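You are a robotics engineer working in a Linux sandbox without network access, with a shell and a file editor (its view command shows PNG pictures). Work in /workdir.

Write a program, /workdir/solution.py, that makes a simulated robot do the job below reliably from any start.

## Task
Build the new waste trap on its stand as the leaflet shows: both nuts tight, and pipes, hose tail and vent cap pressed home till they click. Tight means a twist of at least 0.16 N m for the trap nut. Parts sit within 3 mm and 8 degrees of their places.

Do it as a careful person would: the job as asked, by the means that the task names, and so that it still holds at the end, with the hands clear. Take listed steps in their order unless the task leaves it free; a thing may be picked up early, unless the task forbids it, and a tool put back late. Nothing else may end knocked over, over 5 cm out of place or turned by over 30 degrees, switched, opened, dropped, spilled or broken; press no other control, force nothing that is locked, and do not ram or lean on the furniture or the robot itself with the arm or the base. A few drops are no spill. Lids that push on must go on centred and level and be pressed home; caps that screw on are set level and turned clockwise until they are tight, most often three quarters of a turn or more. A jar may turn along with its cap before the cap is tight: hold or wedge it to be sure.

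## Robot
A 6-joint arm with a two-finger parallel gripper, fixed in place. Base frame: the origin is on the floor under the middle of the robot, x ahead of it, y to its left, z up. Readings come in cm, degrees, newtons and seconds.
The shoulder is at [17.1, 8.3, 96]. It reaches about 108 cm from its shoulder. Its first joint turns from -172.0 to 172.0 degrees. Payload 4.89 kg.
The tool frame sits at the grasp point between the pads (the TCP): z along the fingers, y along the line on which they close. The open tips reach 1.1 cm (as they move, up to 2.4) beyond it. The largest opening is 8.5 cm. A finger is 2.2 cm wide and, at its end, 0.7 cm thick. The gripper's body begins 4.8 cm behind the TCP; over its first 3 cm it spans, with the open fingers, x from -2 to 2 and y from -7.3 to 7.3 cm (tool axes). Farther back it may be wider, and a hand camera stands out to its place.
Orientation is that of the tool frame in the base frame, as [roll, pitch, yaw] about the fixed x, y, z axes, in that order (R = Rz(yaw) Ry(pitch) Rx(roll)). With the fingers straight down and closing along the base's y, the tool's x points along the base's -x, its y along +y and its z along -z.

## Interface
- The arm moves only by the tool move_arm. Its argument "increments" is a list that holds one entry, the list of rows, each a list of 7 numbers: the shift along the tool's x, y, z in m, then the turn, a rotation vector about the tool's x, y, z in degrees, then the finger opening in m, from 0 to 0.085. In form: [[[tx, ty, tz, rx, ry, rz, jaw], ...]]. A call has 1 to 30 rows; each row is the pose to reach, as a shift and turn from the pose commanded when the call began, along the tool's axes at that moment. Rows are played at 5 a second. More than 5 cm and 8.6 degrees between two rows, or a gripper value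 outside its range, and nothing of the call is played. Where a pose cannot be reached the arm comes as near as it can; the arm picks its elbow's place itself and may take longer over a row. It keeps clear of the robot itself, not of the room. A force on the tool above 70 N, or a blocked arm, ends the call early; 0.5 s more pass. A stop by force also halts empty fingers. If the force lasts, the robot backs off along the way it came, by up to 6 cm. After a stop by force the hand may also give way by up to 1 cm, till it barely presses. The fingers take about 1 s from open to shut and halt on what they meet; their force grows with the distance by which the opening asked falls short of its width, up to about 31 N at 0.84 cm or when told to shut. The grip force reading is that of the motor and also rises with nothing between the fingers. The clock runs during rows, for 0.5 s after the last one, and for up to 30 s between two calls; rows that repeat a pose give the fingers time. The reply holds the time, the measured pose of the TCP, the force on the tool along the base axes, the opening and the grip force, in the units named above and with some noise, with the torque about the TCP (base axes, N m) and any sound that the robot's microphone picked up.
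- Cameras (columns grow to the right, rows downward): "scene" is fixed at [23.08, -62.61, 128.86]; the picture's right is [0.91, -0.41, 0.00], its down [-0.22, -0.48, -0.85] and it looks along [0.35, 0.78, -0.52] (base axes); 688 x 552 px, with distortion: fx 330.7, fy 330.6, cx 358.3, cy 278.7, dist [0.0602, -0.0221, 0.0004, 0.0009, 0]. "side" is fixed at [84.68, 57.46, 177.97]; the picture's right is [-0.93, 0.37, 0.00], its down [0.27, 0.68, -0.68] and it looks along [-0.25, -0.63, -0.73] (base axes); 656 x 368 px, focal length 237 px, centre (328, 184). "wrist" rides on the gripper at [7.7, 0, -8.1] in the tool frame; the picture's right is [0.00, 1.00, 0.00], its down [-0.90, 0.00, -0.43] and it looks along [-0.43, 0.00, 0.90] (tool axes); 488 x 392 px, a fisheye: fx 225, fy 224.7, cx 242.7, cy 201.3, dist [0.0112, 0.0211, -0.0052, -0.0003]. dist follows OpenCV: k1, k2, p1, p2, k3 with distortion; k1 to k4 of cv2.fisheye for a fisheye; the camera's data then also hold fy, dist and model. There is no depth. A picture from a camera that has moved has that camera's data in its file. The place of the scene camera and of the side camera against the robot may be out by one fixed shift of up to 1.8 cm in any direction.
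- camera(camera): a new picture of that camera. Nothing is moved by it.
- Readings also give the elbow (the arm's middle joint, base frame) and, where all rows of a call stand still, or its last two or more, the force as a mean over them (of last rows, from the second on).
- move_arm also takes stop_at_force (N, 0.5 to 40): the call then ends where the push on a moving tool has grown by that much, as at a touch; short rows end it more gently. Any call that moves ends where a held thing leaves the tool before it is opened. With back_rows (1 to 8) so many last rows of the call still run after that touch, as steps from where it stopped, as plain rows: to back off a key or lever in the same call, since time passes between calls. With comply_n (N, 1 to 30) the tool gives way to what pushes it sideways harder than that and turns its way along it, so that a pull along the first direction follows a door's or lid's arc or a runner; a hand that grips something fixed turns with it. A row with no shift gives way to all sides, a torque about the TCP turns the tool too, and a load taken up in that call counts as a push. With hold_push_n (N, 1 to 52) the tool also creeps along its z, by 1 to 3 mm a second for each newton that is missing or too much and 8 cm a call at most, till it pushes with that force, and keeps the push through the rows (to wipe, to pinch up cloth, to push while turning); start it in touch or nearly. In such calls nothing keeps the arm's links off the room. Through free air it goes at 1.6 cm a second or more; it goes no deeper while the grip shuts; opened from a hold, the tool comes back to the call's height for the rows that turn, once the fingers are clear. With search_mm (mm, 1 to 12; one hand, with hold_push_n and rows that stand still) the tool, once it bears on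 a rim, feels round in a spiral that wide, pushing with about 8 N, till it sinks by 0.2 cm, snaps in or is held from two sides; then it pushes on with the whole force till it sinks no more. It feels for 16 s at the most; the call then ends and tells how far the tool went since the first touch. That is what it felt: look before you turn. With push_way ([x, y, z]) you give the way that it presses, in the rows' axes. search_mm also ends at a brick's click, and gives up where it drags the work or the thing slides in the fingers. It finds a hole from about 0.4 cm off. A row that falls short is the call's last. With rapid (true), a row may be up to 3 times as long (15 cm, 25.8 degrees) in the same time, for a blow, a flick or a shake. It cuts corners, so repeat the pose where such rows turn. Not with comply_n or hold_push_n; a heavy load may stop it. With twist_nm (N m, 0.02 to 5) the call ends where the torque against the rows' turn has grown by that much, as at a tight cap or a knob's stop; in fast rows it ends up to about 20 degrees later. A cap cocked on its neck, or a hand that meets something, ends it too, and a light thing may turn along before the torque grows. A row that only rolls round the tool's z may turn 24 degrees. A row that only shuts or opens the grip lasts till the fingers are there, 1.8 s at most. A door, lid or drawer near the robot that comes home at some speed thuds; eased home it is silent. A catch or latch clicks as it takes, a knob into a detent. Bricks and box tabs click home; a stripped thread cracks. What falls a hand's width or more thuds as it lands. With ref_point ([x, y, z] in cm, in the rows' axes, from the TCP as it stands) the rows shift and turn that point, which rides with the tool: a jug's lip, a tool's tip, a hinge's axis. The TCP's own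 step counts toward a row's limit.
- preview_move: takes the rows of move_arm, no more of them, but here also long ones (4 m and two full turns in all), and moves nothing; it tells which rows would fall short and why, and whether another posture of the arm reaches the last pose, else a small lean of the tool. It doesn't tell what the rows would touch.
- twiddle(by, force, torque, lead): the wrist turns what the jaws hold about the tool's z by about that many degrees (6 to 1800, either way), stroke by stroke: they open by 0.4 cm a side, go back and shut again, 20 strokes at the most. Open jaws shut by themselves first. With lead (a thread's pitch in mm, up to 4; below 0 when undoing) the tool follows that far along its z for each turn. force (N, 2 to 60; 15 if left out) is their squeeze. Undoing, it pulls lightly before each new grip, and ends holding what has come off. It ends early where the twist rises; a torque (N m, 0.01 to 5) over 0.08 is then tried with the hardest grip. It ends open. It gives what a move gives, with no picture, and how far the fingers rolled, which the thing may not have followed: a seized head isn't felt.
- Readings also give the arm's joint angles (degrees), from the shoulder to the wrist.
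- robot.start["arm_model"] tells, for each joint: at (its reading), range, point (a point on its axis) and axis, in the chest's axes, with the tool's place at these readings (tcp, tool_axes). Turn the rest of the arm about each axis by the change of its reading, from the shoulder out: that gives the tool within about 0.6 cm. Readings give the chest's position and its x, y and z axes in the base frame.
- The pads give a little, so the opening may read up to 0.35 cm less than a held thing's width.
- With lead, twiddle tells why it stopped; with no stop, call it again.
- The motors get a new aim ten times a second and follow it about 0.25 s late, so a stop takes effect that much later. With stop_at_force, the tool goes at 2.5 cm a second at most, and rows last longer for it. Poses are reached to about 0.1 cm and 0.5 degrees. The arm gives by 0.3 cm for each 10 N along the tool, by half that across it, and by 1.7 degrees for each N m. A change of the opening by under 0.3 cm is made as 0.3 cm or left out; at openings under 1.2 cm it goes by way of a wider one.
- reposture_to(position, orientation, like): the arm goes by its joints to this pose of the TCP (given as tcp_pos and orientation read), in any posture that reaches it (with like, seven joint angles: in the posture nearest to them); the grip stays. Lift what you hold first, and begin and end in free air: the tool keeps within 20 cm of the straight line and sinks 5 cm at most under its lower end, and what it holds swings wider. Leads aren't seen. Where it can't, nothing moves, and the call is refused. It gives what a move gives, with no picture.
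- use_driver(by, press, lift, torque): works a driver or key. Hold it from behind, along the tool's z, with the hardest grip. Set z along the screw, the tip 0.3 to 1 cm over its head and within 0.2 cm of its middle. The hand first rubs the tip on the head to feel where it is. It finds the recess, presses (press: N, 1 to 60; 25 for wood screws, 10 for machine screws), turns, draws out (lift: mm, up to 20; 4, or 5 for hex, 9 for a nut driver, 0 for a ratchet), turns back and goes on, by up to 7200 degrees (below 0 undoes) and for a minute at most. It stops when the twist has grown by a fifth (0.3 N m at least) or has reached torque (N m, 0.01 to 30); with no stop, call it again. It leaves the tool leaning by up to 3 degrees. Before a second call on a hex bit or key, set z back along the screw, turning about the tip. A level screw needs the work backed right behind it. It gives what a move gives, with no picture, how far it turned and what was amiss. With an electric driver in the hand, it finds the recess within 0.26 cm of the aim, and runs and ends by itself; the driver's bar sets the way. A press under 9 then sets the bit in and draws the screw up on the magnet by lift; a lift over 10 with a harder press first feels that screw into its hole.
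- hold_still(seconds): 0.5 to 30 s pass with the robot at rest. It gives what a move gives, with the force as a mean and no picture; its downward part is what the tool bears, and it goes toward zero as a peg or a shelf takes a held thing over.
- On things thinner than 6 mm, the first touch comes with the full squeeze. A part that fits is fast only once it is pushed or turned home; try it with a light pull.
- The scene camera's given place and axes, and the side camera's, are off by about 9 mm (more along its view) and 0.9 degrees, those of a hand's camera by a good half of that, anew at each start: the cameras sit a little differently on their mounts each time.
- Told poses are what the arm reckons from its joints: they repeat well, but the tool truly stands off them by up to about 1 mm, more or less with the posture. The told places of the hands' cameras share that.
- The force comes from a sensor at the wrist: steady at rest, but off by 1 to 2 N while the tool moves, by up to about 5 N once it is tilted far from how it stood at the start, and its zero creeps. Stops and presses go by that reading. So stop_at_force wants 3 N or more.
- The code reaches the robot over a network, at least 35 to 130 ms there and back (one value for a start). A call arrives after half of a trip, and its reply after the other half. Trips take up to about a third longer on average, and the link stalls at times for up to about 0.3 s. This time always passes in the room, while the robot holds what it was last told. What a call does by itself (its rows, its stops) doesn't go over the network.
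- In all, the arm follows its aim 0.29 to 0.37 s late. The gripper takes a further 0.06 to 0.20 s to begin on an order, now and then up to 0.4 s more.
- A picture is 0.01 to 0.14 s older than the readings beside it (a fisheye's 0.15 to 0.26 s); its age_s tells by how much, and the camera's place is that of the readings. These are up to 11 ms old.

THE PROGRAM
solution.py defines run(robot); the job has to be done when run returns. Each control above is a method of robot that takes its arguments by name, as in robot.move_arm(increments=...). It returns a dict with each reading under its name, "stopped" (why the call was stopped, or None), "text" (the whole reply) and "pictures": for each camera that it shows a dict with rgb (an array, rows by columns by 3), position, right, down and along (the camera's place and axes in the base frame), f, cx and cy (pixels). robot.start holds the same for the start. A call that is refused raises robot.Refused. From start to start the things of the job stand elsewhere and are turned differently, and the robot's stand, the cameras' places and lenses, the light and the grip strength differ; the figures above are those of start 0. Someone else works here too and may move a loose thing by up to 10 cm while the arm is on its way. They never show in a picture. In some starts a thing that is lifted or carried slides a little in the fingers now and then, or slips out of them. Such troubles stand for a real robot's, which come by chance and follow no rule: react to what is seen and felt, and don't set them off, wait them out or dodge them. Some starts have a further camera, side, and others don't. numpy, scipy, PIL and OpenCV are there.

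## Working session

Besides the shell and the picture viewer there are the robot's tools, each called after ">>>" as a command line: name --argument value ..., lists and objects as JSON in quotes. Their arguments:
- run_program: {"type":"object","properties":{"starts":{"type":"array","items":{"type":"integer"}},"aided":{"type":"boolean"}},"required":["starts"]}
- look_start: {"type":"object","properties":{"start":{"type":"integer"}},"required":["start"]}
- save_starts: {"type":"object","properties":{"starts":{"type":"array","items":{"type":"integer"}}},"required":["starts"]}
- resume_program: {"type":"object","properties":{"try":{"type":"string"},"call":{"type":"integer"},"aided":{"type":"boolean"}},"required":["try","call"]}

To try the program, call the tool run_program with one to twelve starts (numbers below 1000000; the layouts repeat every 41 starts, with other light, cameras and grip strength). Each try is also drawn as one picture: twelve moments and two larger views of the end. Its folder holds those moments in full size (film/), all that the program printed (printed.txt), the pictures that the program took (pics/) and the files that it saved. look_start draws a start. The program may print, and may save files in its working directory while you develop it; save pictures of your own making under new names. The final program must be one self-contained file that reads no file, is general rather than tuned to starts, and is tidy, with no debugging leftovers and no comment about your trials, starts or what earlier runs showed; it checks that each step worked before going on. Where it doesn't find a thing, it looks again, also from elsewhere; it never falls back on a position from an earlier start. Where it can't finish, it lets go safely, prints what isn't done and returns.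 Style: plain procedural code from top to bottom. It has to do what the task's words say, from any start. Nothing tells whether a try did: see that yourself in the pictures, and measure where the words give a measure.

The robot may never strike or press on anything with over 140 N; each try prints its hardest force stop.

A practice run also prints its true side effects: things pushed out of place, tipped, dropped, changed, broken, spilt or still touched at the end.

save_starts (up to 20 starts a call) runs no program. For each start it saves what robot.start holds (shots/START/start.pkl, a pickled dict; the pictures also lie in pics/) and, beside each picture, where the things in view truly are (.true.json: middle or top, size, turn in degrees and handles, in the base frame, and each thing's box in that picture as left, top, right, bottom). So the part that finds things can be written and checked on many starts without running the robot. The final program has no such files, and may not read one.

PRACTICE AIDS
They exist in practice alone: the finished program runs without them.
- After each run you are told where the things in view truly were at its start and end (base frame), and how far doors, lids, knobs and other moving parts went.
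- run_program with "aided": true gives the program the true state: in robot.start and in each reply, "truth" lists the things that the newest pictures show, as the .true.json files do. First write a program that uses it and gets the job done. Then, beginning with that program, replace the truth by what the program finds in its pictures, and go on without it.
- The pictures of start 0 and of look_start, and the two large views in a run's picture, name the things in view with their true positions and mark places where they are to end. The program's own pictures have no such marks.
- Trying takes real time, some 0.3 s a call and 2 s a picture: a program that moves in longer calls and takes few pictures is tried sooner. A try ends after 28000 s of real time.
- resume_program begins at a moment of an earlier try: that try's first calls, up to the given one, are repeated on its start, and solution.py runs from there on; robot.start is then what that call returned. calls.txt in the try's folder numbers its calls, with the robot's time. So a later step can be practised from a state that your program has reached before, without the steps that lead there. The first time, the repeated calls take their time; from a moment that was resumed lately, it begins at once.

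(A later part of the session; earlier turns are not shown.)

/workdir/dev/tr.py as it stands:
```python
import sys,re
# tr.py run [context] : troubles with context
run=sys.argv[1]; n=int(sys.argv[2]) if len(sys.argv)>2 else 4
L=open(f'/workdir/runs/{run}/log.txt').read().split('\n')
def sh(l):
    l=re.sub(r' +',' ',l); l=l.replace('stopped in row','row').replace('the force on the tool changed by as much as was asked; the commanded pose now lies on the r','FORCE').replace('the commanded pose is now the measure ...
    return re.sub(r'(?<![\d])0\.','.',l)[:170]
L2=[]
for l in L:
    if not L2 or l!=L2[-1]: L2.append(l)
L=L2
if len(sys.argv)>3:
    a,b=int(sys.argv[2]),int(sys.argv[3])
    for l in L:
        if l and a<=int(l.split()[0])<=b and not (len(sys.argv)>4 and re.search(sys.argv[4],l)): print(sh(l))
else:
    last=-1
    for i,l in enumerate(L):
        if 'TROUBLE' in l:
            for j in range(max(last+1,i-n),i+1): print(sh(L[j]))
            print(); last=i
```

>>> run_program --starts '[16,22,26,31,35,37,38,42,113,51,64,87]' --aided true

```text
start 16: the program ran to its end; ended at 1043 s after 572 calls; force stops 0; side effects: none; picture: runs/023_start16/film.png
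truly, at the start (base frame, cm): red seal middle [58.1, 15.6, 76.5], turned -90.0 degrees; red seal middle [58.1, 6.4, 76.5], turned -90.0 degrees; waste gasket middle [58.1, 34.5, 76.5], turned -90.0 degrees; waste bowl middle [68.7, 42.9, 77.4], turned -90.0 degrees; basket strainer middle [60.0, 45.3, 77.0], turned -100.0 degrees; blue check valve middle [65.3, -2.0, 76.4], turned 48.0 degrees; yellow vent float middle [85.7, -26.8, 75.0], turned -88.0 degrees; trap nut middle [53.4, 24.7, 76.1], turned -124.0 degrees; trap nut middle [66.5, -9.0, 76.1], turned 81.0 degrees; inlet pipe middle [85.0, 37.5, 76.1], turned -158.0 degrees; hose tail middle [53.8, -12.7, 76.5], turned 65.0 degrees; outlet tee middle [58.8, -26.2, 77.1], turned 28.0 degrees; vent cap middle [78.0, -18.4, 76.6], turned -99.0 degrees
truly, at the end (base frame, cm): red seal middle [73.1, 15.6, 86.1], turned -91.0 degrees; red seal middle [73.1, 6.4, 86.1], turned -90.0 degrees; waste gasket middle [73.1, 15.6, 92.3], turned -93.0 degrees; waste bowl middle [73.1, 15.6, 92.8], turned -90.0 degrees; basket strainer middle [73.0, 15.6, 94.9], turned -100.0 degrees; yellow vent float middle [73.1, 6.4, 93.7], turned -122.0 degrees; trap nut middle [73.1, 15.6, 86.0], turned -146.0 degrees; trap nut middle [73.1, 6.4, 86.0], turned 89.0 degrees; inlet pipe middle [73.1, 17.9, 87.6], turned -91.0 degrees; hose tail middle [73.2, 21.8, 92.6], turned -108.0 degrees; outlet tee middle [73.1, 4.8, 88.6], turned -90.0 degrees; vent cap middle [73.1, 6.4, 94.1], turned -99.0 degrees; trap bend stand middle [73.1, 11.0, 80.6], turned -90.0 degrees; teal work board middle [67.6, 11.0, 76.2], turned -90.0 degrees
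The trap is built.

start 22: the program ran to its end; ended at 1103 s after 584 calls; force stops 0; side effects: none; picture: runs/023_start22/film.png
truly, at the start (base frame, cm): red seal middle [58.1, 5.6, 76.5], turned -90.0 degrees; red seal middle [58.1, -3.6, 76.5], turned -90.0 degrees; waste gasket middle [58.1, 24.5, 76.5], turned -90.0 degrees; waste bowl middle [81.0, 35.4, 77.4], turned -94.0 degrees; basket strainer middle [67.6, 29.4, 77.0], turned -6.0 degrees; yellow vent float middle [76.8, -40.2, 76.3], turned 78.0 degrees; trap nut middle [65.9, 16.5, 76.1], turned -73.0 degrees; trap nut middle [59.5, -31.4, 76.1], turned 153.0 degrees; inlet pipe middle [77.1, 25.4, 76.8], turned 170.0 degrees; hose tail middle [77.8, -35.4, 76.5], turned -150.0 degrees; outlet tee middle [78.7, -22.7, 77.1], turned 65.0 degrees; vent cap middle [66.1, -22.7, 76.6], turned -52.0 degrees; teal work board middle [67.6, 1.0, 76.2], turned -90.0 degrees; trap bend stand middle [73.1, 1.0, 80.6], turned -90.0 degrees
truly, at the end (base frame, cm): red seal middle [73.1, 5.6, 86.1], turned -89.0 degrees; red seal middle [73.1, -3.6, 86.1], turned -89.0 degrees; waste gasket middle [73.1, 5.6, 92.3], turned -93.0 degrees; waste bowl middle [73.1, 5.6, 92.8], turned -94.0 degrees; basket strainer middle [73.0, 5.6, 94.9], turned -6.0 degrees; trap nut middle [73.1, 5.6, 86.0], turned -65.0 degrees; trap nut middle [73.1, -3.6, 86.0], turned -179.0 degrees; inlet pipe middle [73.1, 8.0, 87.6], turned -90.0 degrees; hose tail middle [73.1, 11.8, 92.6], turned -66.0 degrees; outlet tee middle [73.1, -5.1, 88.6], turned -89.0 degrees; vent cap middle [73.1, -3.6, 94.1], turned -52.0 degrees; trap bend stand middle [73.1, 1.0, 80.6], turned -90.0 degrees;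 teal work board middle [67.6, 1.0, 76.2], turned -90.0 degrees
The trap is built.

start 26: the program ran to its end; ended at 2140 s after 999 calls; force stops 0; side effects: trap gasket on the floor; picture: runs/023_start26/film.png
truly, at the start (base frame, cm): red seal middle [68.1, 0.6, 76.5], turned -90.0 degrees; red seal middle [68.1, -8.6, 76.5], turned -90.0 degrees; waste gasket middle [68.1, 19.5, 76.5], turned -90.0 degrees; waste bowl middle [88.8, 29.5, 77.4], turned 33.0 degrees; basket strainer middle [69.7, 26.5, 77.0], turned 93.0 degrees; blue check valve middle [72.7, -9.2, 76.4], turned 69.0 degrees; yellow vent float middle [71.9, -37.0, 76.3], turned 17.0 degrees; trap nut middle [68.3, 9.3, 76.1], turned -102.0 degrees; trap nut middle [65.2, -19.3, 76.1], turned 154.0 degrees; inlet pipe middle [88.8, 14.0, 77.9], turned 145.0 degrees; hose tail middle [74.9, -21.6, 76.5], turned 101.0 degrees; outlet tee middle [83.9, -35.7, 77.1], turned -180.0 degrees; vent cap middle [66.7, -42.2, 76.6], turned -23.0 degrees; teal work board middle [77.6, -4.0, 76.2], turned -90.0 degrees; trap bend stand middle [83.1, -4.0, 80.6], turned -90.0 degrees
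truly, at the end (base frame, cm): waste bowl middle [88.8, 29.5, 77.4], turned 33.0 degrees; basket strainer middle [69.7, 26.5, 77.0], turned 93.0 degrees; trap nut middle [83.1, 0.6, 86.0], turned -98.0 degrees; trap nut middle [83.1, -8.6, 86.0], turned 163.0 degrees; inlet pipe middle [83.1, 2.9, 87.6], turned -90.0 degrees; hose tail middle [83.1, 6.8, 92.6], turned 137.0 degrees; outlet tee middle [83.1, -10.2, 88.6], turned -89.0 degrees; vent cap middle [83.1, -8.6, 94.1], turned -23.0 degrees; trap bend stand middle [83.1, -4.0, 80.6], turned -90.0 degrees; teal work board middle [77.6, -4.0, 76.2], turned -90.0 degrees
Trying again: the inlet pipe slipped out of the fingers.
Trying again: the gasket slipped out of the fingers.
Trying again: the hand did not get where it should.
Trying again: no gasket can be found.
Trying again: no gasket can be found.
Trying again: there is no place to look from.
Trying again: there is no place to look from.
Trying again: there is no place to look from.
Trying again: there is no place to look from.
Trying again: there is no place to look from.
Trying again: there is no place to look from.
Trying again: there is no place to look from.
Trying again: there is no place to look from.
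Stopped: too many tries have failed. Not done: gasket, bowl, strainer.

start 31: the program ran to its end; ended at 1164 s after 623 calls; force stops 0; side effects: none; picture: runs/023_start31/film.png
truly, at the start (base frame, cm): red seal middle [53.1, 5.6, 76.5], turned -90.0 degrees; red seal middle [53.1, -3.6, 76.5], turned -90.0 degrees; waste gasket middle [53.1, 24.5, 76.5], turned -90.0 degrees; waste bowl middle [68.6, 34.5, 77.4], turned -90.0 degrees; basket strainer middle [61.3, 18.3, 77.0], turned 144.0 degrees; blue check valve middle [51.4, -16.7, 76.4], turned 134.0 degrees; yellow vent float middle [52.3, -36.6, 76.3], turned -140.0 degrees; trap nut middle [53.5, 33.6, 76.1], turned -134.0 degrees; trap nut middle [60.7, -28.8, 76.1], turned -126.0 degrees; inlet pipe middle [77.3, 28.3, 76.5], turned -83.0 degrees; hose tail middle [76.8, -28.4, 76.5], turned 3.0 degrees; outlet tee middle [50.6, -27.9, 77.1], turned 171.0 degrees; vent cap middle [73.9, -34.9, 76.6], turned 165.0 degrees; trap bend stand middle [68.1, 1.0, 80.6], turned -90.0 degrees; teal work board middle [62.6, 1.0, 76.2], turned -90.0 degrees; waste trap leaflet middle [92.4, -1.6, 87.3], turned -81.0 degrees
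truly, at the end (base frame, cm): waste gasket middle [68.1, 5.7, 92.3], turned -91.0 degrees; waste bowl middle [68.1, 5.7, 92.8], turned -90.0 degrees; basket strainer middle [68.1, 5.6, 94.9], turned 143.0 degrees; trap nut middle [68.1, 5.7, 86.0], turned -138.0 degrees; trap nut middle [68.1, -3.5, 86.0], turned -126.0 degrees; inlet pipe middle [68.1, 8.0, 87.6], turned -91.0 degrees; hose tail middle [68.1, 11.9, 92.6], turned -85.0 degrees; outlet tee middle [68.1, -5.1, 88.6], turned -89.0 degrees; vent cap middle [68.1, -3.5, 94.1], turned 165.0 degrees; trap bend stand middle [68.1, 1.1, 80.6], turned -90.0 degrees; teal work board middle [62.6, 1.0, 76.2], turned -90.0 degrees
Trying again: the fingers did not close on the nut as they should.
Trying again: a pose is out of reach.
The trap is built.

start 35: the program ran to its end; ended at 1151 s after 610 calls; force stops 0; side effects: none; picture: runs/023_start35/film.png
truly, at the start (base frame, cm): red seal middle [68.1, 20.6, 76.5], turned -90.0 degrees; red seal middle [68.1, 11.4, 76.5], turned -90.0 degrees; waste gasket middle [68.1, 39.5, 76.5], turned -90.0 degrees; waste bowl middle [87.6, 49.8, 77.4], turned -96.0 degrees; basket strainer middle [66.2, 47.6, 77.0], turned 97.0 degrees; blue check valve middle [88.4, -24.5, 76.4], turned -107.0 degrees; yellow vent float middle [71.7, -5.3, 76.3], turned -116.0 degrees; trap nut middle [63.5, 27.7, 76.1], turned 170.0 degrees; trap nut middle [90.3, -15.3, 76.1], turned -88.0 degrees; inlet pipe middle [86.2, 33.9, 76.8], turned 80.0 degrees; hose tail middle [76.5, -1.5, 76.5], turned -113.0 degrees; outlet tee middle [68.3, -14.9, 77.1], turned 168.0 degrees; vent cap middle [77.4, -17.2, 76.6], turned 149.0 degrees
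truly, at the end (base frame, cm): waste gasket middle [83.0, 20.6, 92.3], turned -90.0 degrees; waste bowl middle [83.1, 20.6, 92.8], turned -96.0 degrees; basket strainer middle [83.1, 20.6, 94.9], turned 97.0 degrees; trap nut middle [83.1, 20.6, 86.0], turned 179.0 degrees; trap nut middle [83.1, 11.4, 86.0], turned -81.0 degrees; inlet pipe middle [83.2, 23.0, 87.6], turned -91.0 degrees; hose tail middle [83.3, 26.8, 92.6], turned 137.0 degrees; outlet tee middle [83.1, 9.9, 88.6], turned -91.0 degrees; vent cap middle [83.1, 11.4, 94.1], turned 145.0 degrees; trap bend stand middle [83.1, 16.0, 80.6], turned -90.0 degrees; teal work board middle [77.6, 16.0, 76.2], turned -90.0 degrees
Trying again: the fingers did not close on the vent cap as they should.
The trap is built.

start 37: the program ran to its end; ended at 1106 s after 579 calls; force stops 0; side effects: none; picture: runs/023_start37/film.png
truly, at the start (base frame, cm): red seal middle [68.1, 5.6, 76.5], turned -90.0 degrees; red seal middle [68.1, -3.6, 76.5], turned -90.0 degrees; waste gasket middle [68.1, 24.5, 76.5], turned -90.0 degrees; waste bowl middle [83.6, 34.5, 77.4], turned -90.0 degrees; basket strainer middle [68.4, 33.1, 77.0], turned -145.0 degrees; blue check valve middle [87.4, -27.1, 76.4], turned 11.0 degrees; yellow vent float middle [74.7, 3.0, 76.3], turned -92.0 degrees; trap nut middle [68.1, 15.3, 76.1], turned -90.0 degrees; trap nut middle [65.0, -12.4, 76.1], turned 24.0 degrees; inlet pipe middle [87.2, 21.4, 76.8], turned 81.0 degrees; hose tail middle [61.7, -35.4, 75.9], turned -151.0 degrees; outlet tee middle [78.5, -16.2, 77.1], turned 169.0 degrees; vent cap middle [93.5, -27.6, 76.1], turned 55.0 degrees
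truly, at the end (base frame, cm): red seal middle [83.1, 5.6, 86.1], turned -90.0 degrees; red seal middle [83.1, -3.6, 86.1], turned -86.0 degrees; waste gasket middle [83.1, 5.6, 92.3], turned -89.0 degrees; waste bowl middle [83.1, 5.6, 92.8], turned -95.0 degrees; basket strainer middle [83.1, 5.6, 94.9], turned -145.0 degrees; yellow vent float middle [83.1, -3.6, 93.7], turned -89.0 degrees; trap nut middle [83.1, 5.6, 86.0], turned -78.0 degrees; trap nut middle [83.1, -3.6, 86.0], turned 34.0 degrees; inlet pipe middle [83.1, 8.0, 87.6], turned -90.0 degrees; hose tail middle [83.1, 11.8, 92.6], turned 124.0 degrees; outlet tee middle [83.1, -5.1, 88.6], turned -91.0 degrees; vent cap middle [83.1, -3.6, 94.1], turned 83.0 degrees; trap bend stand middle [83.1, 1.0, 80.6], turned -90.0 degrees; teal work board middle [77.6, 1.0, 76.2], turned -90.0 degrees
The trap is built.

start 38: the program ran to its end; ended at 1135 s after 630 calls; force stops 0; side effects: none; picture: runs/023_start38/film.png
truly, at the start (base frame, cm): red seal middle [68.1, 5.6, 76.5], turned -90.0 degrees; red seal middle [68.1, -3.6, 76.5], turned -90.0 degrees; waste gasket middle [68.1, 24.5, 76.5], turned -90.0 degrees; waste bowl middle [79.7, 32.5, 77.4], turned 111.0 degrees; basket strainer middle [66.6, 35.0, 77.0], turned -132.0 degrees; blue check valve middle [88.4, -31.1, 76.4], turned 11.0 degrees; yellow vent float middle [73.3, -2.8, 76.3], turned -77.0 degrees; trap nut middle [69.6, 16.6, 76.1], turned -60.0 degrees; trap nut middle [63.9, -15.9, 76.1], turned 28.0 degrees; inlet pipe middle [81.2, 20.2, 76.8], turned 169.0 degrees; hose tail middle [79.5, -18.2, 76.5], turned 57.0 degrees; outlet tee middle [65.7, -34.0, 77.1], turned 96.0 degrees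; vent cap middle [75.6, -35.6, 76.6], turned -116.0 degrees; teal work board middle [77.6, 1.0, 76.2], turned -90.0 degrees; trap bend stand middle [83.1, 1.0, 80.6], turned -90.0 degrees
truly, at the end (base frame, cm): waste gasket middle [83.1, 5.6, 92.3], turned -88.0 degrees; waste bowl middle [83.1, 5.6, 92.8], turned 111.0 degrees; basket strainer middle [83.1, 5.6, 94.9], turned -132.0 degrees; trap nut middle [83.1, 5.6, 86.0], turned -55.0 degrees; trap nut middle [83.1, -3.6, 86.0], turned 33.0 degrees; inlet pipe middle [83.2, 8.0, 87.6], turned -91.0 degrees; hose tail middle [83.2, 11.8, 92.6], turned 161.0 degrees; outlet tee middle [83.1, -5.1, 88.6], turned -90.0 degrees; vent cap middle [83.1, -3.6, 94.1], turned -116.0 degrees; trap bend stand middle [83.1, 1.0, 80.6], turned -90.0 degrees; teal work board middle [77.6, 1.0, 76.2], turned -90.0 degrees
The trap is built.

start 42: the program ran to its end; ended at 1142 s after 631 calls; force stops 0; side effects: none; picture: runs/023_start42/film.png
truly, at the start (base frame, cm): red seal middle [58.1, 15.6, 76.5], turned -90.0 degrees; red seal middle [58.1, 6.4, 76.5], turned -90.0 degrees; waste gasket middle [58.1, 34.5, 76.5], turned -90.0 degrees; waste bowl middle [59.7, 45.6, 77.4], turned -142.0 degrees; basket strainer middle [54.4, 23.7, 77.0], turned -9.0 degrees; blue check valve middle [64.9, 10.0, 76.4], turned -64.0 degrees; yellow vent float middle [74.3, -20.0, 76.3], turned -70.0 degrees; trap nut middle [83.5, 43.3, 75.8], turned -169.0 degrees; trap nut middle [82.4, -18.2, 76.1], turned -67.0 degrees; inlet pipe middle [72.5, 27.3, 76.8], turned -108.0 degrees; hose tail middle [67.4, -12.5, 76.5], turned 25.0 degrees; outlet tee middle [67.3, -5.3, 77.1], turned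 7.0 degrees; vent cap middle [65.0, -24.7, 76.6], turned -171.0 degrees
truly, at the end (base frame, cm): waste gasket middle [73.1, 15.5, 92.3], turned -89.0 degrees; waste bowl middle [73.2, 15.6, 92.8], turned -142.0 degrees; basket strainer middle [73.2, 15.6, 94.9], turned -9.0 degrees; trap nut middle [73.2, 15.6, 86.0], turned -162.0 degrees; trap nut middle [73.2, 6.4, 86.0], turned -58.0 degrees; inlet pipe middle [73.2, 18.0, 87.6], turned -90.0 degrees; hose tail middle [73.2, 21.8, 92.6], turned -49.0 degrees; outlet tee middle [73.2, 4.9, 88.6], turned -89.0 degrees; vent cap middle [73.2, 6.4, 94.1], turned -171.0 degrees; trap bend stand middle [73.2, 11.0, 80.6], turned -90.0 degrees; teal work board middle [67.6, 11.0, 76.2], turned -90.0 degrees
The trap is built.

start 113: the program ran to its end; ended at 1554 s after 495 calls; force stops 0; side effects: tea towel was pushed out of place; picture: runs/023_start113/film.png
truly, at the start (base frame, cm): red seal middle [53.1, 5.6, 76.5], turned -90.0 degrees; red seal middle [53.1, -3.6, 76.5], turned -90.0 degrees; waste gasket middle [53.1, 24.5, 76.5], turned -90.0 degrees; waste bowl middle [68.6, 34.5, 77.4], turned -90.0 degrees; basket strainer middle [61.3, 18.3, 77.0], turned 144.0 degrees; blue check valve middle [51.4, -16.7, 76.4], turned 134.0 degrees; yellow vent float middle [52.3, -36.6, 76.3], turned -140.0 degrees; trap nut middle [53.5, 33.6, 76.1], turned -134.0 degrees; trap nut middle [60.7, -28.8, 76.1], turned -126.0 degrees; inlet pipe middle [77.3, 28.3, 76.5], turned -83.0 degrees; hose tail middle [76.8, -28.4, 76.5], turned 3.0 degrees; outlet tee middle [50.6, -27.9, 77.1], turned 171.0 degrees; vent cap middle [73.9, -34.9, 76.6], turned 165.0 degrees
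truly, at the end (base frame, cm): red seal middle [68.2, 5.6, 86.1], turned -92.0 degrees; red seal middle [67.5, -3.7, 86.5], turned -67.0 degrees; waste gasket middle [53.1, 24.5, 76.5], turned -90.0 degrees; waste bowl middle [68.6, 34.5, 77.4], turned -90.0 degrees; basket strainer middle [61.3, 18.3, 77.0], turned 144.0 degrees; blue check valve middle [51.4, -16.7, 76.4], turned 134.0 degrees; yellow vent float middle [52.3, -36.6, 76.3], turned -140.0 degrees; trap nut middle [53.5, 33.6, 76.1], turned -134.0 degrees; trap nut middle [60.7, -28.8, 76.1], turned -126.0 degrees; inlet pipe middle [77.3, 28.3, 76.5], turned -83.0 degrees; hose tail middle [76.8, -28.2, 76.5], turned 91.0 degrees; outlet tee middle [50.6, -27.9, 77.1], turned 171.0 degrees; vent cap middle [73.9, -34.9, 76.6], turned 165.0 degrees; red tea towel middle [89.8, -50.2, 75.8], its own corners [[103.6, -57.9, 74.1], [95.1, -45.8, 74.3], [74.3, -50.3, 74.1], [81.5, -60.0, 74.8]], 25% lying open
Trying again: the seal slipped out of the fingers.
Trying again: the seal has been moved.
Trying again: the seal has been moved.
Trying again: no seal can be found.
Trying again: the seal has been moved.
Trying again: the seal has been moved.
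Trying again: no seal can be found.
Trying again: the seal has been moved.
Trying again: no seal can be found.
Trying again: the seal has been moved.
Trying again: the seal has been moved.
Trying again: no seal can be found.
Stopped: too many tries have failed. Not done: outlet seal, inlet nut, outlet nut, inlet pipe, outlet tee, check valve, vent float, hose tail, vent cap, gasket, bowl, strainer.

start 51: the program ran to its end; ended at 1167 s after 609 calls; force stops 0; side effects: none; picture: runs/023_start51/film.png
truly, at the start (base frame, cm): red seal middle [53.1, 5.6, 76.5], turned -90.0 degrees; red seal middle [53.1, -3.6, 76.5], turned -90.0 degrees; waste gasket middle [53.1, 24.5, 76.5], turned -90.0 degrees; waste bowl middle [71.9, 36.5, 77.4], turned 158.0 degrees; basket strainer middle [76.6, 25.7, 77.0], turned 95.0 degrees; blue check valve middle [58.6, -25.2, 76.4], turned -167.0 degrees; yellow vent float middle [65.2, -28.0, 76.3], turned -52.0 degrees; trap nut middle [53.1, 15.3, 76.1], turned -90.0 degrees; trap nut middle [63.5, -16.3, 76.1], turned -149.0 degrees; inlet pipe middle [60.2, 26.7, 76.8], turned -84.0 degrees; hose tail middle [76.6, -31.6, 76.5], turned 33.0 degrees; outlet tee middle [77.9, -23.8, 76.8], turned 18.0 degrees; vent cap middle [53.4, -33.9, 76.6], turned -64.0 degrees
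truly, at the end (base frame, cm): waste gasket middle [68.0, 5.6, 92.3], turned -92.0 degrees; waste bowl middle [68.1, 5.6, 92.8], turned 158.0 degrees; basket strainer middle [68.0, 5.5, 94.9], turned 95.0 degrees; trap nut middle [68.0, 5.6, 86.0], turned -92.0 degrees; trap nut middle [68.0, -3.6, 86.0], turned -141.0 degrees; inlet pipe middle [68.0, 7.9, 87.6], turned -90.0 degrees; hose tail middle [68.0, 11.8, 92.6], turned -86.0 degrees; outlet tee middle [68.1, -5.2, 88.6], turned -89.0 degrees; vent cap middle [68.0, -3.6, 94.1], turned -64.0 degrees; trap bend stand middle [68.0, 1.0, 80.6], turned -90.0 degrees; teal work board middle [62.6, 1.0, 76.2], turned -90.0 degrees
Trying again: the fingers met something on their way in.
The trap is built.

start 64: the program ran to its end; ended at 1108 s after 591 calls; force stops 0; side effects: none; picture: runs/023_start64/film.png
truly, at the start (base frame, cm): red seal middle [58.1, 15.6, 76.5], turned -90.0 degrees; red seal middle [58.1, 6.4, 76.5], turned -90.0 degrees; waste gasket middle [58.1, 34.5, 76.5], turned -90.0 degrees; waste bowl middle [73.6, 44.5, 77.4], turned -90.0 degrees; basket strainer middle [58.2, 45.6, 77.0], turned 35.0 degrees; blue check valve middle [68.6, -18.2, 76.4], turned -161.0 degrees; yellow vent float middle [62.9, 5.3, 76.3], turned -101.0 degrees; trap nut middle [52.6, 26.9, 76.0], turned 85.0 degrees; trap nut middle [54.3, -4.1, 76.1], turned -5.0 degrees; inlet pipe middle [71.6, 33.9, 76.8], turned 39.0 degrees; hose tail middle [63.5, -5.6, 76.5], turned 22.0 degrees; outlet tee middle [78.4, -13.4, 77.1], turned -74.0 degrees; vent cap middle [78.7, -24.0, 76.6], turned 89.0 degrees
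truly, at the end (base frame, cm): waste gasket middle [73.0, 15.5, 92.3], turned -91.0 degrees; waste bowl middle [73.0, 15.6, 92.8], turned -90.0 degrees; basket strainer middle [73.0, 15.5, 94.9], turned 35.0 degrees; trap nut middle [73.1, 15.6, 86.0], turned 98.0 degrees; trap nut middle [73.1, 6.4, 86.0], turned 3.0 degrees; inlet pipe middle [73.0, 17.9, 87.6], turned -89.0 degrees; hose tail middle [73.0, 21.8, 92.6], turned 179.0 degrees; outlet tee middle [73.1, 4.8, 88.6], turned -91.0 degrees; vent cap middle [73.1, 6.4, 94.1], turned 85.0 degrees; trap bend stand middle [73.1, 11.0, 80.6], turned -90.0 degrees; teal work board middle [67.6, 11.0, 76.2], turned -90.0 degrees
The trap is built.

start 87: the program ran to its end; ended at 1741 s after 965 calls; force stops 0; side effects: none; picture: runs/023_start87/film.png
truly, at the start (base frame, cm): red seal middle [58.1, 10.6, 76.5], turned -90.0 degrees; red seal middle [58.1, 1.4, 76.5], turned -90.0 degrees; waste gasket middle [58.1, 29.5, 76.5], turned -90.0 degrees; waste bowl middle [81.9, 38.9, 77.4], turned -76.0 degrees; basket strainer middle [58.4, 36.7, 77.0], turned -22.0 degrees; blue check valve middle [51.2, 13.3, 74.6], turned 89.0 degrees; yellow vent float middle [55.7, -31.0, 76.3], turned -21.0 degrees; trap nut middle [56.7, 21.8, 76.1], turned 10.0 degrees; trap nut middle [53.9, -9.2, 76.1], turned 144.0 degrees; inlet pipe middle [74.0, 25.7, 76.8], turned 167.0 degrees; hose tail middle [66.3, -18.8, 76.5], turned -16.0 degrees; outlet tee middle [64.4, -24.9, 77.1], turned 146.0 degrees; vent cap middle [67.3, -12.8, 76.6], turned 13.0 degrees
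truly, at the end (base frame, cm): red seal middle [73.0, 10.7, 86.1], turned -88.0 degrees; waste gasket middle [73.0, 10.6, 92.3], turned -91.0 degrees; waste bowl middle [73.0, 10.6, 92.9], turned -75.0 degrees; basket strainer middle [73.0, 10.6, 94.9], turned -21.0 degrees; trap nut middle [73.1, 10.6, 86.0], turned 2.0 degrees; trap nut middle [73.1, 1.4, 86.0], turned 153.0 degrees; inlet pipe middle [73.0, 13.0, 87.6], turned -90.0 degrees; hose tail middle [73.1, 16.8, 92.6], turned 155.0 degrees; outlet tee middle [73.1, -0.1, 88.6], turned -92.0 degrees; vent cap middle [73.1, 1.4, 94.1], turned 13.0 degrees; trap bend stand middle [73.1, 6.0, 80.6], turned -90.0 degrees; teal work board middle [67.6, 6.0, 76.2], turned -90.0 degrees
Trying again: the check valve does not go into its place.
The trap is built.
```

```bash
cd /workdir; python3 dev/tr.py 023_start113 120 420 ' search (?!seal)| found ' | head -70
```

```text
 121 v24 built .88 204.00 [68.12 1.04 85.95] -.03
 121 v24 inspect seal [68.16 5.62 86.02] tilt .3 sh .82 n 164 m 42 ERR [-.04 .02 -.08] tilt 0 yaw -92.0
 121 v24 off [ .04 -.02 .05] .27
 121 v24 ===== outlet seal call 58 real 220
 130 v26 review seal [53.1 -3.58 76.42] tilt .0 sh .90 n 177 m 69 ERR [ . .02 -.08] tilt 0 yaw -90.0
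 130 v26 plan 1.51 lean 0/0 (.62 2.12) tcp [ 1.02 -1.59 2.94] cam el 46
 141 v27 before grasp .78 89
 141 v27 final seal [53.09 -3.59 76.42] tilt .0 sh .86 n 266 m 67 ERR [-.01 .01 -.08] tilt 0 yaw -90.0
 147 v27 grip seal .62 .53
 149 v28 held [-.02 .03 .01] [ .03 -1.8 .03] sh .97 n 51 ERR [-.02 .01 -.14] tilt 1 yaw -91.0
 153 v29 held [ .01 . -.01] [ .39 -.2 .09] sh .96 n 50 ERR [-.04 -.06 -.21] tilt 2 yaw -91.0
 153 v29 built .87 199.00 [68.12 1.04 85.95] -.03
 153 v29 aim [ .02 -.03 . ] [.04 . 4.52]
 155 v29 > row 7: the held thing left the tool;  [69.14 -5.23 89.73] [.1 .4 .4]
 156 v29 TROUBLE the seal slipped out of the fingers
 180 v32 review seal [69.14 -3.31 76.48] tilt .5 sh .15 n 82 m -0 ERR [ 1.64 .39 -10.02] tilt 29 yaw -67.0
 180 v32 refound strainer [69.99 -5.73 79.84] tilt 113.6 sh .53 n 164 m 0 ERR [ 8.69 -24.03 2.84] tilt 0 yaw 144.0
 203 v35 built .84 626.00 [68.11 1.01 85.95] -.03
 203 v35 check seal [68.14 5.62 86.02] tilt 1.1 sh .87 n 239 m 42 ERR [-.06 .02 -.08] tilt 0 yaw -92.0
 203 v35 ===== outlet seal call 94 real 339
 220 v39 search seal [ 79.06 -50.68 74.32] tilt .0 sh .55 n 49 m 12 ERR [ 11.56 -46.98 -12.18] tilt 29 yaw -67.0
 232 v41 review seal [ 79.55 -51.31 74.05] tilt 18.6 sh .46 n 186 m -0 ERR [ 12.05 -47.61 -12.45] tilt 29 yaw -67.0
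 232 v41 refound seal [ 89.93 -56.67 75.73] tilt 79.3 sh .49 n 161 m 2 ERR [ 22.43 -52.97 -10.77] tilt 29 yaw -67.0
 232 v41 refound inlet pipe [ 88.85 -60.56 80.93] tilt 77.6 sh .57 n 95 m 5 ERR [ 11.55 -88.86 4.43] tilt 78 yaw -83.0
 246 v43 review seal [ 90.01 -56.74 75.56] tilt 86.5 sh .46 n 136 m 0 ERR [ 22.51 -53.04 -10.94] tilt 29 yaw -67.0
 246 v43 refound seal [ 81.23 -54.42 74.32] tilt 180.0 sh .49 n 144 m 2 ERR [ 13.73 -50.72 -12.18] tilt 29 yaw -67.0
 246 v43 refound gasket [ 76.85 -59.09 76.66] tilt 91.9 sh .46 n 177 m -5 ERR [ 23.75 -83.59 .16] tilt 0 yaw -90.0
 272 v45 review seal [ 81.41 -54.3 74.38] tilt 164.5 sh .47 n 164 m 0 ERR [ 13.91 -50.6 -12.12] tilt 29 yaw -67.0
 272 v45 refound seal [ 86.47 -52.67 75.85] tilt 91.8 sh .59 n 103 m 7 ERR [ 18.97 -48.97 -10.65] tilt 29 yaw -67.0
 292 v47 review seal [ 86.39 -52.65 76.44] tilt 94.9 sh .53 n 130 m 6 ERR [ 18.89 -48.95 -10.06] tilt 29 yaw -67.0
 292 v47 refound strainer [ 79.09 -52.54 76.43] tilt 90.0 sh .53 n 162 m 9 ERR [ 17.79 -70.84 -.57] tilt 0 yaw 144.0
 292 v47 refound seal [ 77.54 -53.09 76.3 ] tilt 91.6 sh .53 n 158 m 6 ERR [ 10.04 -49.39 -10.2 ] tilt 29 yaw -67.0
 292 v47 refound bowl [ 78.38 -52.93 76.33] tilt 85.5 sh .46 n 243 m -0 ERR [ 9.78 -87.43 -1.07] tilt 0 yaw -90.0
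 311 v49 review seal [ 77.17 -52.86 76.07] tilt 90.0 sh .47 n 125 m 4 ERR [ 9.67 -49.16 -10.43] tilt 29 yaw -67.0
 311 v49 refound seal [ 91.76 -56.12 75.87] tilt 61.8 sh .55 n 138 m 3 ERR [ 24.26 -52.42 -10.63] tilt 29 yaw -67.0
 322 v51 review seal [ 91.94 -56.19 75.89] tilt 35.6 sh .38 n 126 m -5 ERR [ 24.44 -52.49 -10.61] tilt 29 yaw -67.0
 322 v51 refound nut [ 83.36 -59.38 76.74] tilt 90.0 sh .43 n 140 m 6 ERR [ 22.66 -30.58 .64] tilt 0 yaw -126.0
 322 v51 refound seal [ 90.97 -55.7 76.16] tilt 111.0 sh .34 n 132 m -9 ERR [ 23.47 -52. -10.34] tilt 29 yaw -67.0
 322 v51 plan 9.08 lean 53/60 (.62 2.12) tcp [-2.21 -.95 2.65] cam el 74
 328 v52 before grasp .16 77
 328 v52 TROUBLE the seal has been moved
 349 v55 review seal [ 91.15 -55.36 77.16] tilt 121.2 sh .43 n 225 m -0 ERR [ 23.65 -51.66 -9.34] tilt 29 yaw -67.0
 349 v55 refound seal [ 83.03 -46.02 76.16] tilt 116.3 sh .53 n 88 m 2 ERR [ 15.53 -42.32 -10.34] tilt 29 yaw -67.0
 375 v58 built .79 631.00 [68.12 1.03 85.95] -.03
 375 v58 check seal [68.15 5.64 86. ] tilt .8 sh .79 n 257 m 36 ERR [-.05 .04 -.1 ] tilt 0 yaw -92.0
 375 v58 ===== outlet seal call 145 real 781
 385 v60 review seal [ 82.92 -46.07 76.27] tilt 113.9 sh .49 n 129 m 0 ERR [ 15.42 -42.37 -10.23] tilt 29 yaw -67.0
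 385 v60 refound seal [ 83.58 -47.37 75.83] tilt 77.1 sh .67 n 96 m 8 ERR [ 16.08 -43.67 -10.67] tilt 29 yaw -67.0
 385 v60 refound nut [ 83.36 -52.62 76.74] tilt 90.0 sh .58 n 234 m 24 ERR [ 22.66 -23.82 .64] tilt 0 yaw -126.0
 385 v60 plan 8.93 lean 43/60 (.62 2.12) tcp [-1.46 -1.92 2.65] cam el 74
 409 v61 before grasp .32 80
 409 v61 TROUBLE the seal has been moved
```

```bash
cd /workdir && grep -n "TROUBLE" runs/023_start26/log.txt | head -5; python3 dev/tr.py 023_start26 5 | sed -n 1,36p
```

```text
129:  436 v59 TROUBLE the inlet pipe slipped out of the fingers
337: 1191 v167 TROUBLE the gasket slipped out of the fingers
346: 1269 v179 TROUBLE the hand did not get where it should
376: 1619 v229 TROUBLE no gasket can be found
401: 1904 v268 TROUBLE no gasket can be found
 425 v58 before grasp .85 143
 425 v58 final inlet pipe [88.85 14.05 77.79] tilt 43.2 sh .91 n 382 m 62 ERR [ .05 .05 -.11] tilt 43 yaw 145.0
 430 v58 grip inlet pipe 5.20 5.12
 433 v59 held [-. .04 -. ] [. .11 .07] sh .92 n 137 ERR [ .01 .05 -.07] tilt 43 yaw 145.0
 435 v59 > row 1: the held thing left the tool;  [89.08 12.59 95.99] [-.3 .7 -.6]
 436 v59 TROUBLE the inlet pipe slipped out of the fingers

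 1179 v166 final gasket [68.17 19.58 76.36] tilt .0 sh .88 n 272 m 66 ERR [ .07 .08 -.14] tilt 0 yaw -90.0
 1185 v166 grip gasket 1.33 1.27
 1187 v167 held [-.06 .05 -.01] [-.37 -.82 -.26] sh .92 n 56 ERR [ .08 .06 -.12] tilt 0 yaw -89.0
 1189 v167 > row 5: the held thing left the tool;  heard: thud [ 67.09 21.17 103.9 ] [ .7 -.1 .3]
 1191 v167 > None heard: thud [ 67.1 21.17 103.9 ] [ .8 -.1 .1]
 1191 v167 TROUBLE the gasket slipped out of the fingers

 1253 v177 search strainer [69.75 26.59 76.81] tilt .0 sh .89 n 221 m 80 ERR [ .05 .09 -.19] tilt 0 yaw 93.0
 1253 v177 search bowl [88.83 29.6 77.31] tilt .0 sh .89 n 448 m 140 ERR [ .03 .1 -.09] tilt 0 yaw 33.0
 1253 v177 search gasket [ 60.49 -25.53 76.35] tilt 86.5 sh .77 n 107 m 29 ERR [ 13.39 -94.43 75.95] tilt 0 yaw -16.0
 1262 v179 review gasket [ 60.43 -25.5 76.09] tilt 85.2 sh .62 n 186 m 11 ERR [ 13.33 -94.4 75.69] tilt 0 yaw -16.0
 1262 v179 plan 4.50 lean 70/15 (1.33 2.83) tcp [ .94 -1.7 2.96] cam el 61
 1269 v179 TROUBLE the hand did not get where it should

 1570 v220 search bowl [88.83 29.6 77.31] tilt .0 sh .89 n 448 m 140 ERR [ .03 .1 -.09] tilt 0 yaw 33.0
 1593 v224 search strainer [69.75 26.59 76.81] tilt .0 sh .89 n 221 m 80 ERR [ .05 .09 -.19] tilt 0 yaw 93.0
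 1593 v224 search bowl [88.83 29.6 77.31] tilt .0 sh .89 n 448 m 140 ERR [ .03 .1 -.09] tilt 0 yaw 33.0
 1619 v229 search strainer [69.75 26.59 76.81] tilt .0 sh .89 n 221 m 80 ERR [ .05 .09 -.19] tilt 0 yaw 93.0
 1619 v229 search bowl [88.83 29.6 77.31] tilt .0 sh .89 n 448 m 140 ERR [ .03 .1 -.09] tilt 0 yaw 33.0
 1619 v229 TROUBLE no gasket can be found

 1843 v260 search bowl [88.83 29.6 77.31] tilt .0 sh .89 n 448 m 140 ERR [ .03 .1 -.09] tilt 0 yaw 33.0
 1878 v266 search strainer [69.75 26.59 76.81] tilt .0 sh .89 n 221 m 80 ERR [ .05 .09 -.19] tilt 0 yaw 93.0
 1878 v266 search bowl [88.83 29.6 77.31] tilt .0 sh .89 n 448 m 140 ERR [ .03 .1 -.09] tilt 0 yaw 33.0
 1878 v266 search gasket [ 60.32 -40.6 75.97] tilt 62.8 sh .70 n 189 m 9 ERR [ 13.22 -109.5 75.57] tilt 0 yaw -16.0
 1904 v268 review gasket [ 60.49 -40.7 75.67] tilt 34.5 sh .38 n 182 m -2 ERR [ 13.39 -109.6 75.27] tilt 0 yaw -16.0
 1904 v268 TROUBLE no gasket can be found

 1979 v280 on trap gasket [ 83.92 -15.78 92.39] tilt 26.9 sh .34 n 146 m -0 ERR [ 36.82 -84.68 91.99] tilt 0 yaw -16.0
```

```bash
cd /workdir && grep -n "at 126[0-9]" runs/023_start26/calls.txt | head; sed -n 1,3p runs/023_start26/calls.txt | cut -c1-200; awk '$0 ~ /126[2-9]\./' runs/023_start26/calls.txt | cut -c1-260 | head; python3 dev/tr.py 023_start26 1979 2140 'strainer|bowl' | head -12
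```

```text
1 2.1 s move_arm
2 2.2 s camera
3 6.3 s move_arm
658 1262.2 s move_arm
659 1262.2 s camera
660 1267.1 s move_arm
661 1268.0 s move_arm
662 1269.0 s move_arm
 1979 v280 on trap gasket [81.03 7.27 96.06] tilt 12.1 sh .17 n 121 m -0 ERR [ 33.93 -61.63 95.66] tilt 0 yaw -16.0
 1979 v280 on trap gasket [ 83.92 -15.78 92.39] tilt 26.9 sh .34 n 146 m -0 ERR [ 36.82 -84.68 91.99] tilt 0 yaw -16.0
 1979 v280 on trap gasket [ 82.75 -14.63 92.92] tilt 22.9 sh .20 n 142 m -0 ERR [ 35.65 -83.53 92.52] tilt 0 yaw -16.0
 2018 v284 search gasket [108.4 -63.98 76.52] tilt 79.6 sh .71 n 92 m 12 ERR [ 61.3 -132.88 76.12] tilt 0 yaw -16.0
 2018 v284 TROUBLE there is no place to look from
 2039 v287 built .75 1169.00 [83.14 -3.96 85.98] -.00
 2039 v287 ===== gasket call 943 real 3515
 2039 v287 TROUBLE there is no place to look from
 2055 v290 built .75 1167.00 [83.15 -3.95 85.98] -.00
 2055 v290 ===== gasket call 952 real 3533
 2055 v290 TROUBLE there is no place to look from
 2071 v293 built .74 1165.00 [83.15 -3.95 85.98] -.00
```

```bash
cd /workdir && python3 dev/tr.py 023_start87 14 | cut -c1-150 | tail -16; grep "=====" runs/023_start87/log.txt | awk '{printf "%s %s %s| ",$1,$4,$5}'; echo; python3 dev/tr.py 023_start31 4; python3 dev/tr.py 023_start51 4; python3 dev/tr.py 023_start35 4
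```

```text
 975 v115 short [.12 .3 1.02] [.4 .5 1.1]
 977 v115 short [.08 .35 .94] [1.2 1. 8.5]
 978 v115 peck [-.15 -.26 . ]
 981 v115 > row 5: FORCEo [74.14 14.27 94.76] [.4 .5 1.2]
 981 v115 short [-.14 -.3 1. ] [.4 .5 1.2]
 983 v115 short [-.13 -.25 .96] [.8 .3 6.1]
 984 v115 peck [-.15 .26 . ]
 987 v115 > row 5: FORCEo [74.13 14.81 94.75] [.4 .3 1.4]
 987 v115 short [-.16 .27 1.01] [.4 .3 1.4]
 988 v115 short [-.17 .28 .98] [.5 .6 5.9]
 990 v115 peck [ .15 -.26 . ]
 993 v115 > row 6: FORCEo [74.43 14.32 94.7 ] [.4 .6 1.5]
 993 v115 short [ .11 -.19 .98] [.4 .6 1.5]
 995 v115 short [ .18 -.15 .94] [.5 .8 6.5]
 996 v115 TROUBLE the check valve does not go into its place

54 inlet seal| 111 outlet seal| 159 inlet nut| 276 outlet nut| 390 inlet pipe| 678 outlet tee| 813 check valve| 1166 check valve| 1223 vent float| 1272 hose tail| 1458 vent cap| 1526 gasket call| 1600 bowl call| 1648 strainer call| 
 169 v35 plan .20 lean 0/0 (5.72 7.22) tcp [-. . 2.57] cam el 46
 172 v36 before grasp .81 123
 172 v36 final nut [53.43 33.65 75.99] tilt .0 sh .78 n 367 m 73 ERR [-.07 .05 -.11] tilt 0 yaw -134.0
 178 v36 grip nut 5.72 .00
 178 v36 TROUBLE the fingers did not close on the nut as they should

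 599 v86 short [-.14 .02 .62] [2.6 1. 1.1]
 600 v86 short [-.11 .04 .22] [2.9 1. 6.2]
 602 v86 short [-.11 .04 .21] [2.7 1.1 8.7]
 602 v87 held [-.06 -.04 -.06] [ .14 -1.04 .09] sh .77 n 38 ERR [-.03 .07 .15] tilt 0 yaw -88.0
 604 v87 TROUBLE a pose is out of reach

 289 v46 plan .20 lean 0/0 (5.72 7.22) tcp [. . 2.57] cam el 46
 292 v47 before grasp .79 123
 292 v47 final nut [ 63.52 -16.33 76.09] tilt .0 sh .77 n 368 m 71 ERR [ .02 -.03 -.01] tilt 0 yaw -149.0
 296 v47 > row 9: FORCEo [ 63.58 -16.36 78.76] [.1 .6 2.4]
 296 v47 TROUBLE the fingers met something on their way in

 846 v124 plan .16 lean 0/0 (3.50 5.00) tcp [. . 3.43] cam el 46
 849 v125 before grasp .87 61
 849 v125 final vent cap [ 77.43 -17.15 76.7 ] tilt .0 sh .85 n 183 m 22 ERR [.03 .05 .1 ] tilt 0 yaw 149.0
 855 v125 grip vent cap 3.50 .00
 855 v125 TROUBLE the fingers did not close on the vent cap as they should
```

```bash
cd /workdir && python3 dev/tr.py 023_start87 813 870 | cut -c1-150 | head -32; echo; python3 dev/tr.py 023_start87 996 1200 'short|peck|row' | cut -c1-150 | head -24
```

```text
 813 v107 built .64 609.00 [72.99 5.94 86. ] -.02
 813 v107 inspect outlet tee [73.01 -.17 88.53] tilt .2 sh .82 n 338 m 70 ERR [-.09 -.07 -.07] tilt 0 yaw -92.0
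 813 v107 off [ .09 .04 -.17] .16
 813 v107 ===== check valve call 435 real 1821
 822 v109 review check valve [51.2 13.26 74.51] tilt 90.0 sh .95 n 70 m 20 ERR [-. -.04 -.09] tilt 90 yaw 89.0
 822 v109 plan 2.11 lean 15/75 (1.20 2.70) tcp [-1.98 -. 3.38] cam el 59
 825 v110 before grasp .91 37
 825 v110 final check valve [51.2 13.26 74.51] tilt 90.0 sh .96 n 106 m 21 ERR [-. -.04 -.09] tilt 90 yaw 89.0
 831 v110 grip check valve 1.20 1.15
 833 v111 held [.01 .01 .02] [-.07 1.25 -.1 ] sh 1.00 n 9 ERR [ .01 -.04 -.06] tilt 90 yaw 88.0
 839 v112 held [-.08 . -.08] [-.02 -.91 -.03] sh .83 n 8 ERR [ .1 -.05 .05] tilt 1 yaw -26.0
 839 v112 built .57 41.00 [72.99 5.94 86. ] -.02
 839 v112 aim [. .05 . ] [ .06 -.17 5.54]
 841 v113 held [-.31 .01 .04] [ -.15 -13.7 -.36] sh 1.00 n 11 ERR [ .04 -.01 -.23] tilt 0 yaw -26.0
 841 v113 built .39 26.00 [72.99 5.94 86. ] -.02
 841 v113 aim [.01 .04 . ] [ .17 -.18 1.99]
 841 v113 peck [. . .]
 845 v113 > row 9: FORCEo [74.27 14.62 94.21] [.8 .6 1. ]
 845 v113 short [ .04 -.01 1.27] [.8 .6 1. ]
 847 v113 short [ .1 -.07 1.15] [3. 1. 4.1]
 848 v113 short [ .14 -.08 1.06] [5.2 .3 4.6]
 850 v113 > None heard: pop [74.28 14.62 94.25] [ .2 .6 -.3]
 850 v113 peck [. . .]
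 853 v113 > row 4: FORCEo [74.26 14.66 94.18] [.2 .2 . ]
 853 v113 short [.03 .03 1.24] [.2 .2 . ]
 854 v113 short [-.05 .09 .75] [-.1 2.5 4.3]
 856 v113 short [-.03 .08 .71] [-.2 2.9 6.4]
 857 v113 peck [.1 . . ]
 860 v113 > row 5: FORCEo [74.3 14.75 93.72] [. .6 .7]
 860 v113 short [.06 .12 .79] [. .6 .7]
 862 v113 short [.08 .13 .74] [-.3 3.6 6.1]
 863 v113 peck [-.1 . . ]

 996 v115 TROUBLE the check valve does not go into its place
 998 v115 aside 2.02 [60.01 -8.5 75.26] 30.00
 1033 v118 review check valve [59.82 -8.18 74.73] tilt 30.9 sh .41 n 113 m -0 ERR [ 1.02 -.98 -.97] tilt 90 yaw 45.0
 1033 v118 refound check valve [58.72 -7.29 75.61] tilt 90.0 sh .81 n 110 m 15 ERR [-.08 -.09 -.09] tilt 90 yaw 45.0
 1048 v121 built .54 928.00 [73. 5.97 86. ] -.02
 1058 v123 built .53 626.00 [73.01 5.95 86. ] -.02
 1073 v126 turn inlet pipe m 191 yaw error -2.41 ERR [-.06 -.25 -.13] tilt 2 yaw -88.0
 1082 v126 grip inlet pipe 5.20 5.16
 1100 v129 turn inlet pipe m 187 yaw error -.27 ERR [ .03 -.24 -.13] tilt 2 yaw -90.0
 1111 v132 turn outlet tee m 202 yaw error 2.89 ERR [-.09 -.05 -.07] tilt 0 yaw -92.0
 1118 v132 touch [ .01 -.15 -.29]
 1120 v132 > None heard: snap [73.02 10.39 94.22] [-1.4 -1.6 17.5]
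 1143 v134 built .67 617.00 [73.02 5.97 86. ] -.02
 1154 v137 turn inlet pipe m 171 yaw error -1.57 ERR [-.02 -.13 -.03] tilt 0 yaw -88.0
 1166 v140 turn outlet tee m 177 yaw error 1.54 ERR [-.05 -.04 -.07] tilt 0 yaw -92.0
 1166 v140 ===== check valve call 638 real 2615
 1175 v142 review check valve [58.72 -7.29 75.61] tilt 90.0 sh .80 n 79 m 15 ERR [-.08 -.09 -.09] tilt 90 yaw 45.0
 1175 v142 plan 2.95 lean 60/30 (1.20 2.70) tcp [-1.84 . 4.13] cam el 76
 1180 v143 before grasp .73 38
 1180 v143 final check valve [58.72 -7.29 75.61] tilt 90.0 sh .75 n 117 m 12 ERR [-.08 -.09 -.09] tilt 90 yaw 45.0
 1186 v143 grip check valve 1.20 1.15
 1188 v144 held [-.03 -.01 .04] [ .06 -2.24 -.03] sh .70 n 21 ERR [ .04 -.07 -.08] tilt 90 yaw 47.0
 1194 v145 held [.06 .04 .01] [-.49 1.59 -.02] sh .86 n 22 ERR [-.02 . .14] tilt 2 yaw -27.0
 1194 v145 built .51 82.00 [73.02 5.97 86. ] -.02
```

```bash
cd /workdir && python3 dev/tr.py 023_start31 560 660 'short|peck|row' | cut -c1-150 | head -22;  python3 dev/tr.py 023_start31 178 215 | cut -c1-150 | head -4; python3 dev/tr.py 023_start51 296 330 | cut -c1-150 | head -4;  python3 dev/tr.py 023_start35 855 880 | cut -c1-150 | head -4
```

```text
 563 v82 review outlet tee [ 50.6 -27.78 76.98] tilt 87.4 sh .81 n 333 m 58 ERR [-. .12 -.12] tilt 88 yaw 171.0
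 563 v82 plan 1.73 lean 42/45 (2.80 4.30) tcp [-.08 1.37 11.5 ] cam el 89
 568 v83 before grasp .59 92
 568 v83 final outlet tee [ 50.6 -27.78 76.99] tilt 87.1 sh .76 n 425 m 48 ERR [-. .12 -.11] tilt 88 yaw 171.0
 574 v83 grip outlet tee 2.80 2.82
 576 v84 held [-.01 .04 .01] [-.69 -.33 .31] sh .68 n 40 ERR [ .09 .11 -.1 ] tilt 88 yaw 170.0
 583 v85 held [-.05 .03 -.03] [-.87 -.6 .24] sh .81 n 39 ERR [-.04 .16 .06] tilt 1 yaw -90.0
 583 v85 built .76 123.00 [68.06 1.14 85.95] .03
 583 v85 aim [-.03 -.01 . ] [.18 .1 7.52]
 585 v86 held [ .01 -.01 .01] [ .02 -.2 .05] sh .78 n 38 ERR [-.08 .09 .14] tilt 1 yaw -89.0
 585 v86 built .72 135.00 [68.06 1.14 85.95] .03
 585 v86 aim [-.03 -.01 . ] [. .03 4.4 ]
 602 v87 held [-.06 -.04 -.06] [ .14 -1.04 .09] sh .77 n 38 ERR [-.03 .07 .15] tilt 0 yaw -88.0
 604 v87 TROUBLE a pose is out of reach
 625 v90 review outlet tee [68.13 -5.03 88.85] tilt .5 sh .66 n 307 m 31 ERR [.03 .07 .15] tilt 0 yaw -88.0
 638 v93 built .67 786.00 [68.07 1.12 85.95] .03
 638 v93 ===== outlet tee call 329 real 1241
 644 v95 review outlet tee [68.11 -5.06 88.85] tilt .5 sh .61 n 220 m 25 ERR [.01 .04 .15] tilt 0 yaw -88.0
 644 v95 plan .22 lean 1/0 (2.80 4.30) tcp [-. . 11.69] cam el 46
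 647 v96 before grasp .69 78
 647 v96 final outlet tee [68.09 -5.05 88.85] tilt .5 sh .66 n 295 m 31 ERR [-.01 .05 .15] tilt 0 yaw -88.0
 653 v96 grip outlet tee 2.80 2.72
 178 v36 grip nut 5.72 .00
 178 v36 TROUBLE the fingers did not close on the nut as they should
 193 v39 review nut [53.41 33.68 75.99] tilt 20.0 sh .00 n 374 m -0 ERR [-8.59 -2.72 -.11] tilt 0 yaw -129.0
 193 v39 refound nut [61.91 36.42 75.99] tilt .0 sh .77 n 351 m 70 ERR [-.09 .02 -.11] tilt 0 yaw -129.0
 296 v47 > row 9: FORCEo [ 63.58 -16.36 78.76] [.1 .6 2.4]
 296 v47 TROUBLE the fingers met something on their way in
 315 v50 review nut [ 63.31 -17.29 76.48] tilt 28.4 sh .08 n 327 m -0 ERR [-1.89 4.71 .38] tilt 0 yaw -147.0
 315 v50 refound nut [ 65.22 -21.96 76.09] tilt .0 sh .71 n 371 m 57 ERR [ .02 .04 -.01] tilt 0 yaw -147.0
 855 v125 grip vent cap 3.50 .00
 855 v125 TROUBLE the fingers did not close on the vent cap as they should
 871 v128 review vent cap [ 77.39 -16.99 76.55] tilt 20.3 sh .02 n 166 m -11 ERR [ 8.89 2.51 -.05] tilt 0 yaw 147.0
 871 v128 refound vent cap [ 68.58 -19.47 76.7 ] tilt .0 sh .82 n 185 m 23 ERR [.08 .03 .1 ] tilt 0 yaw 147.0
```

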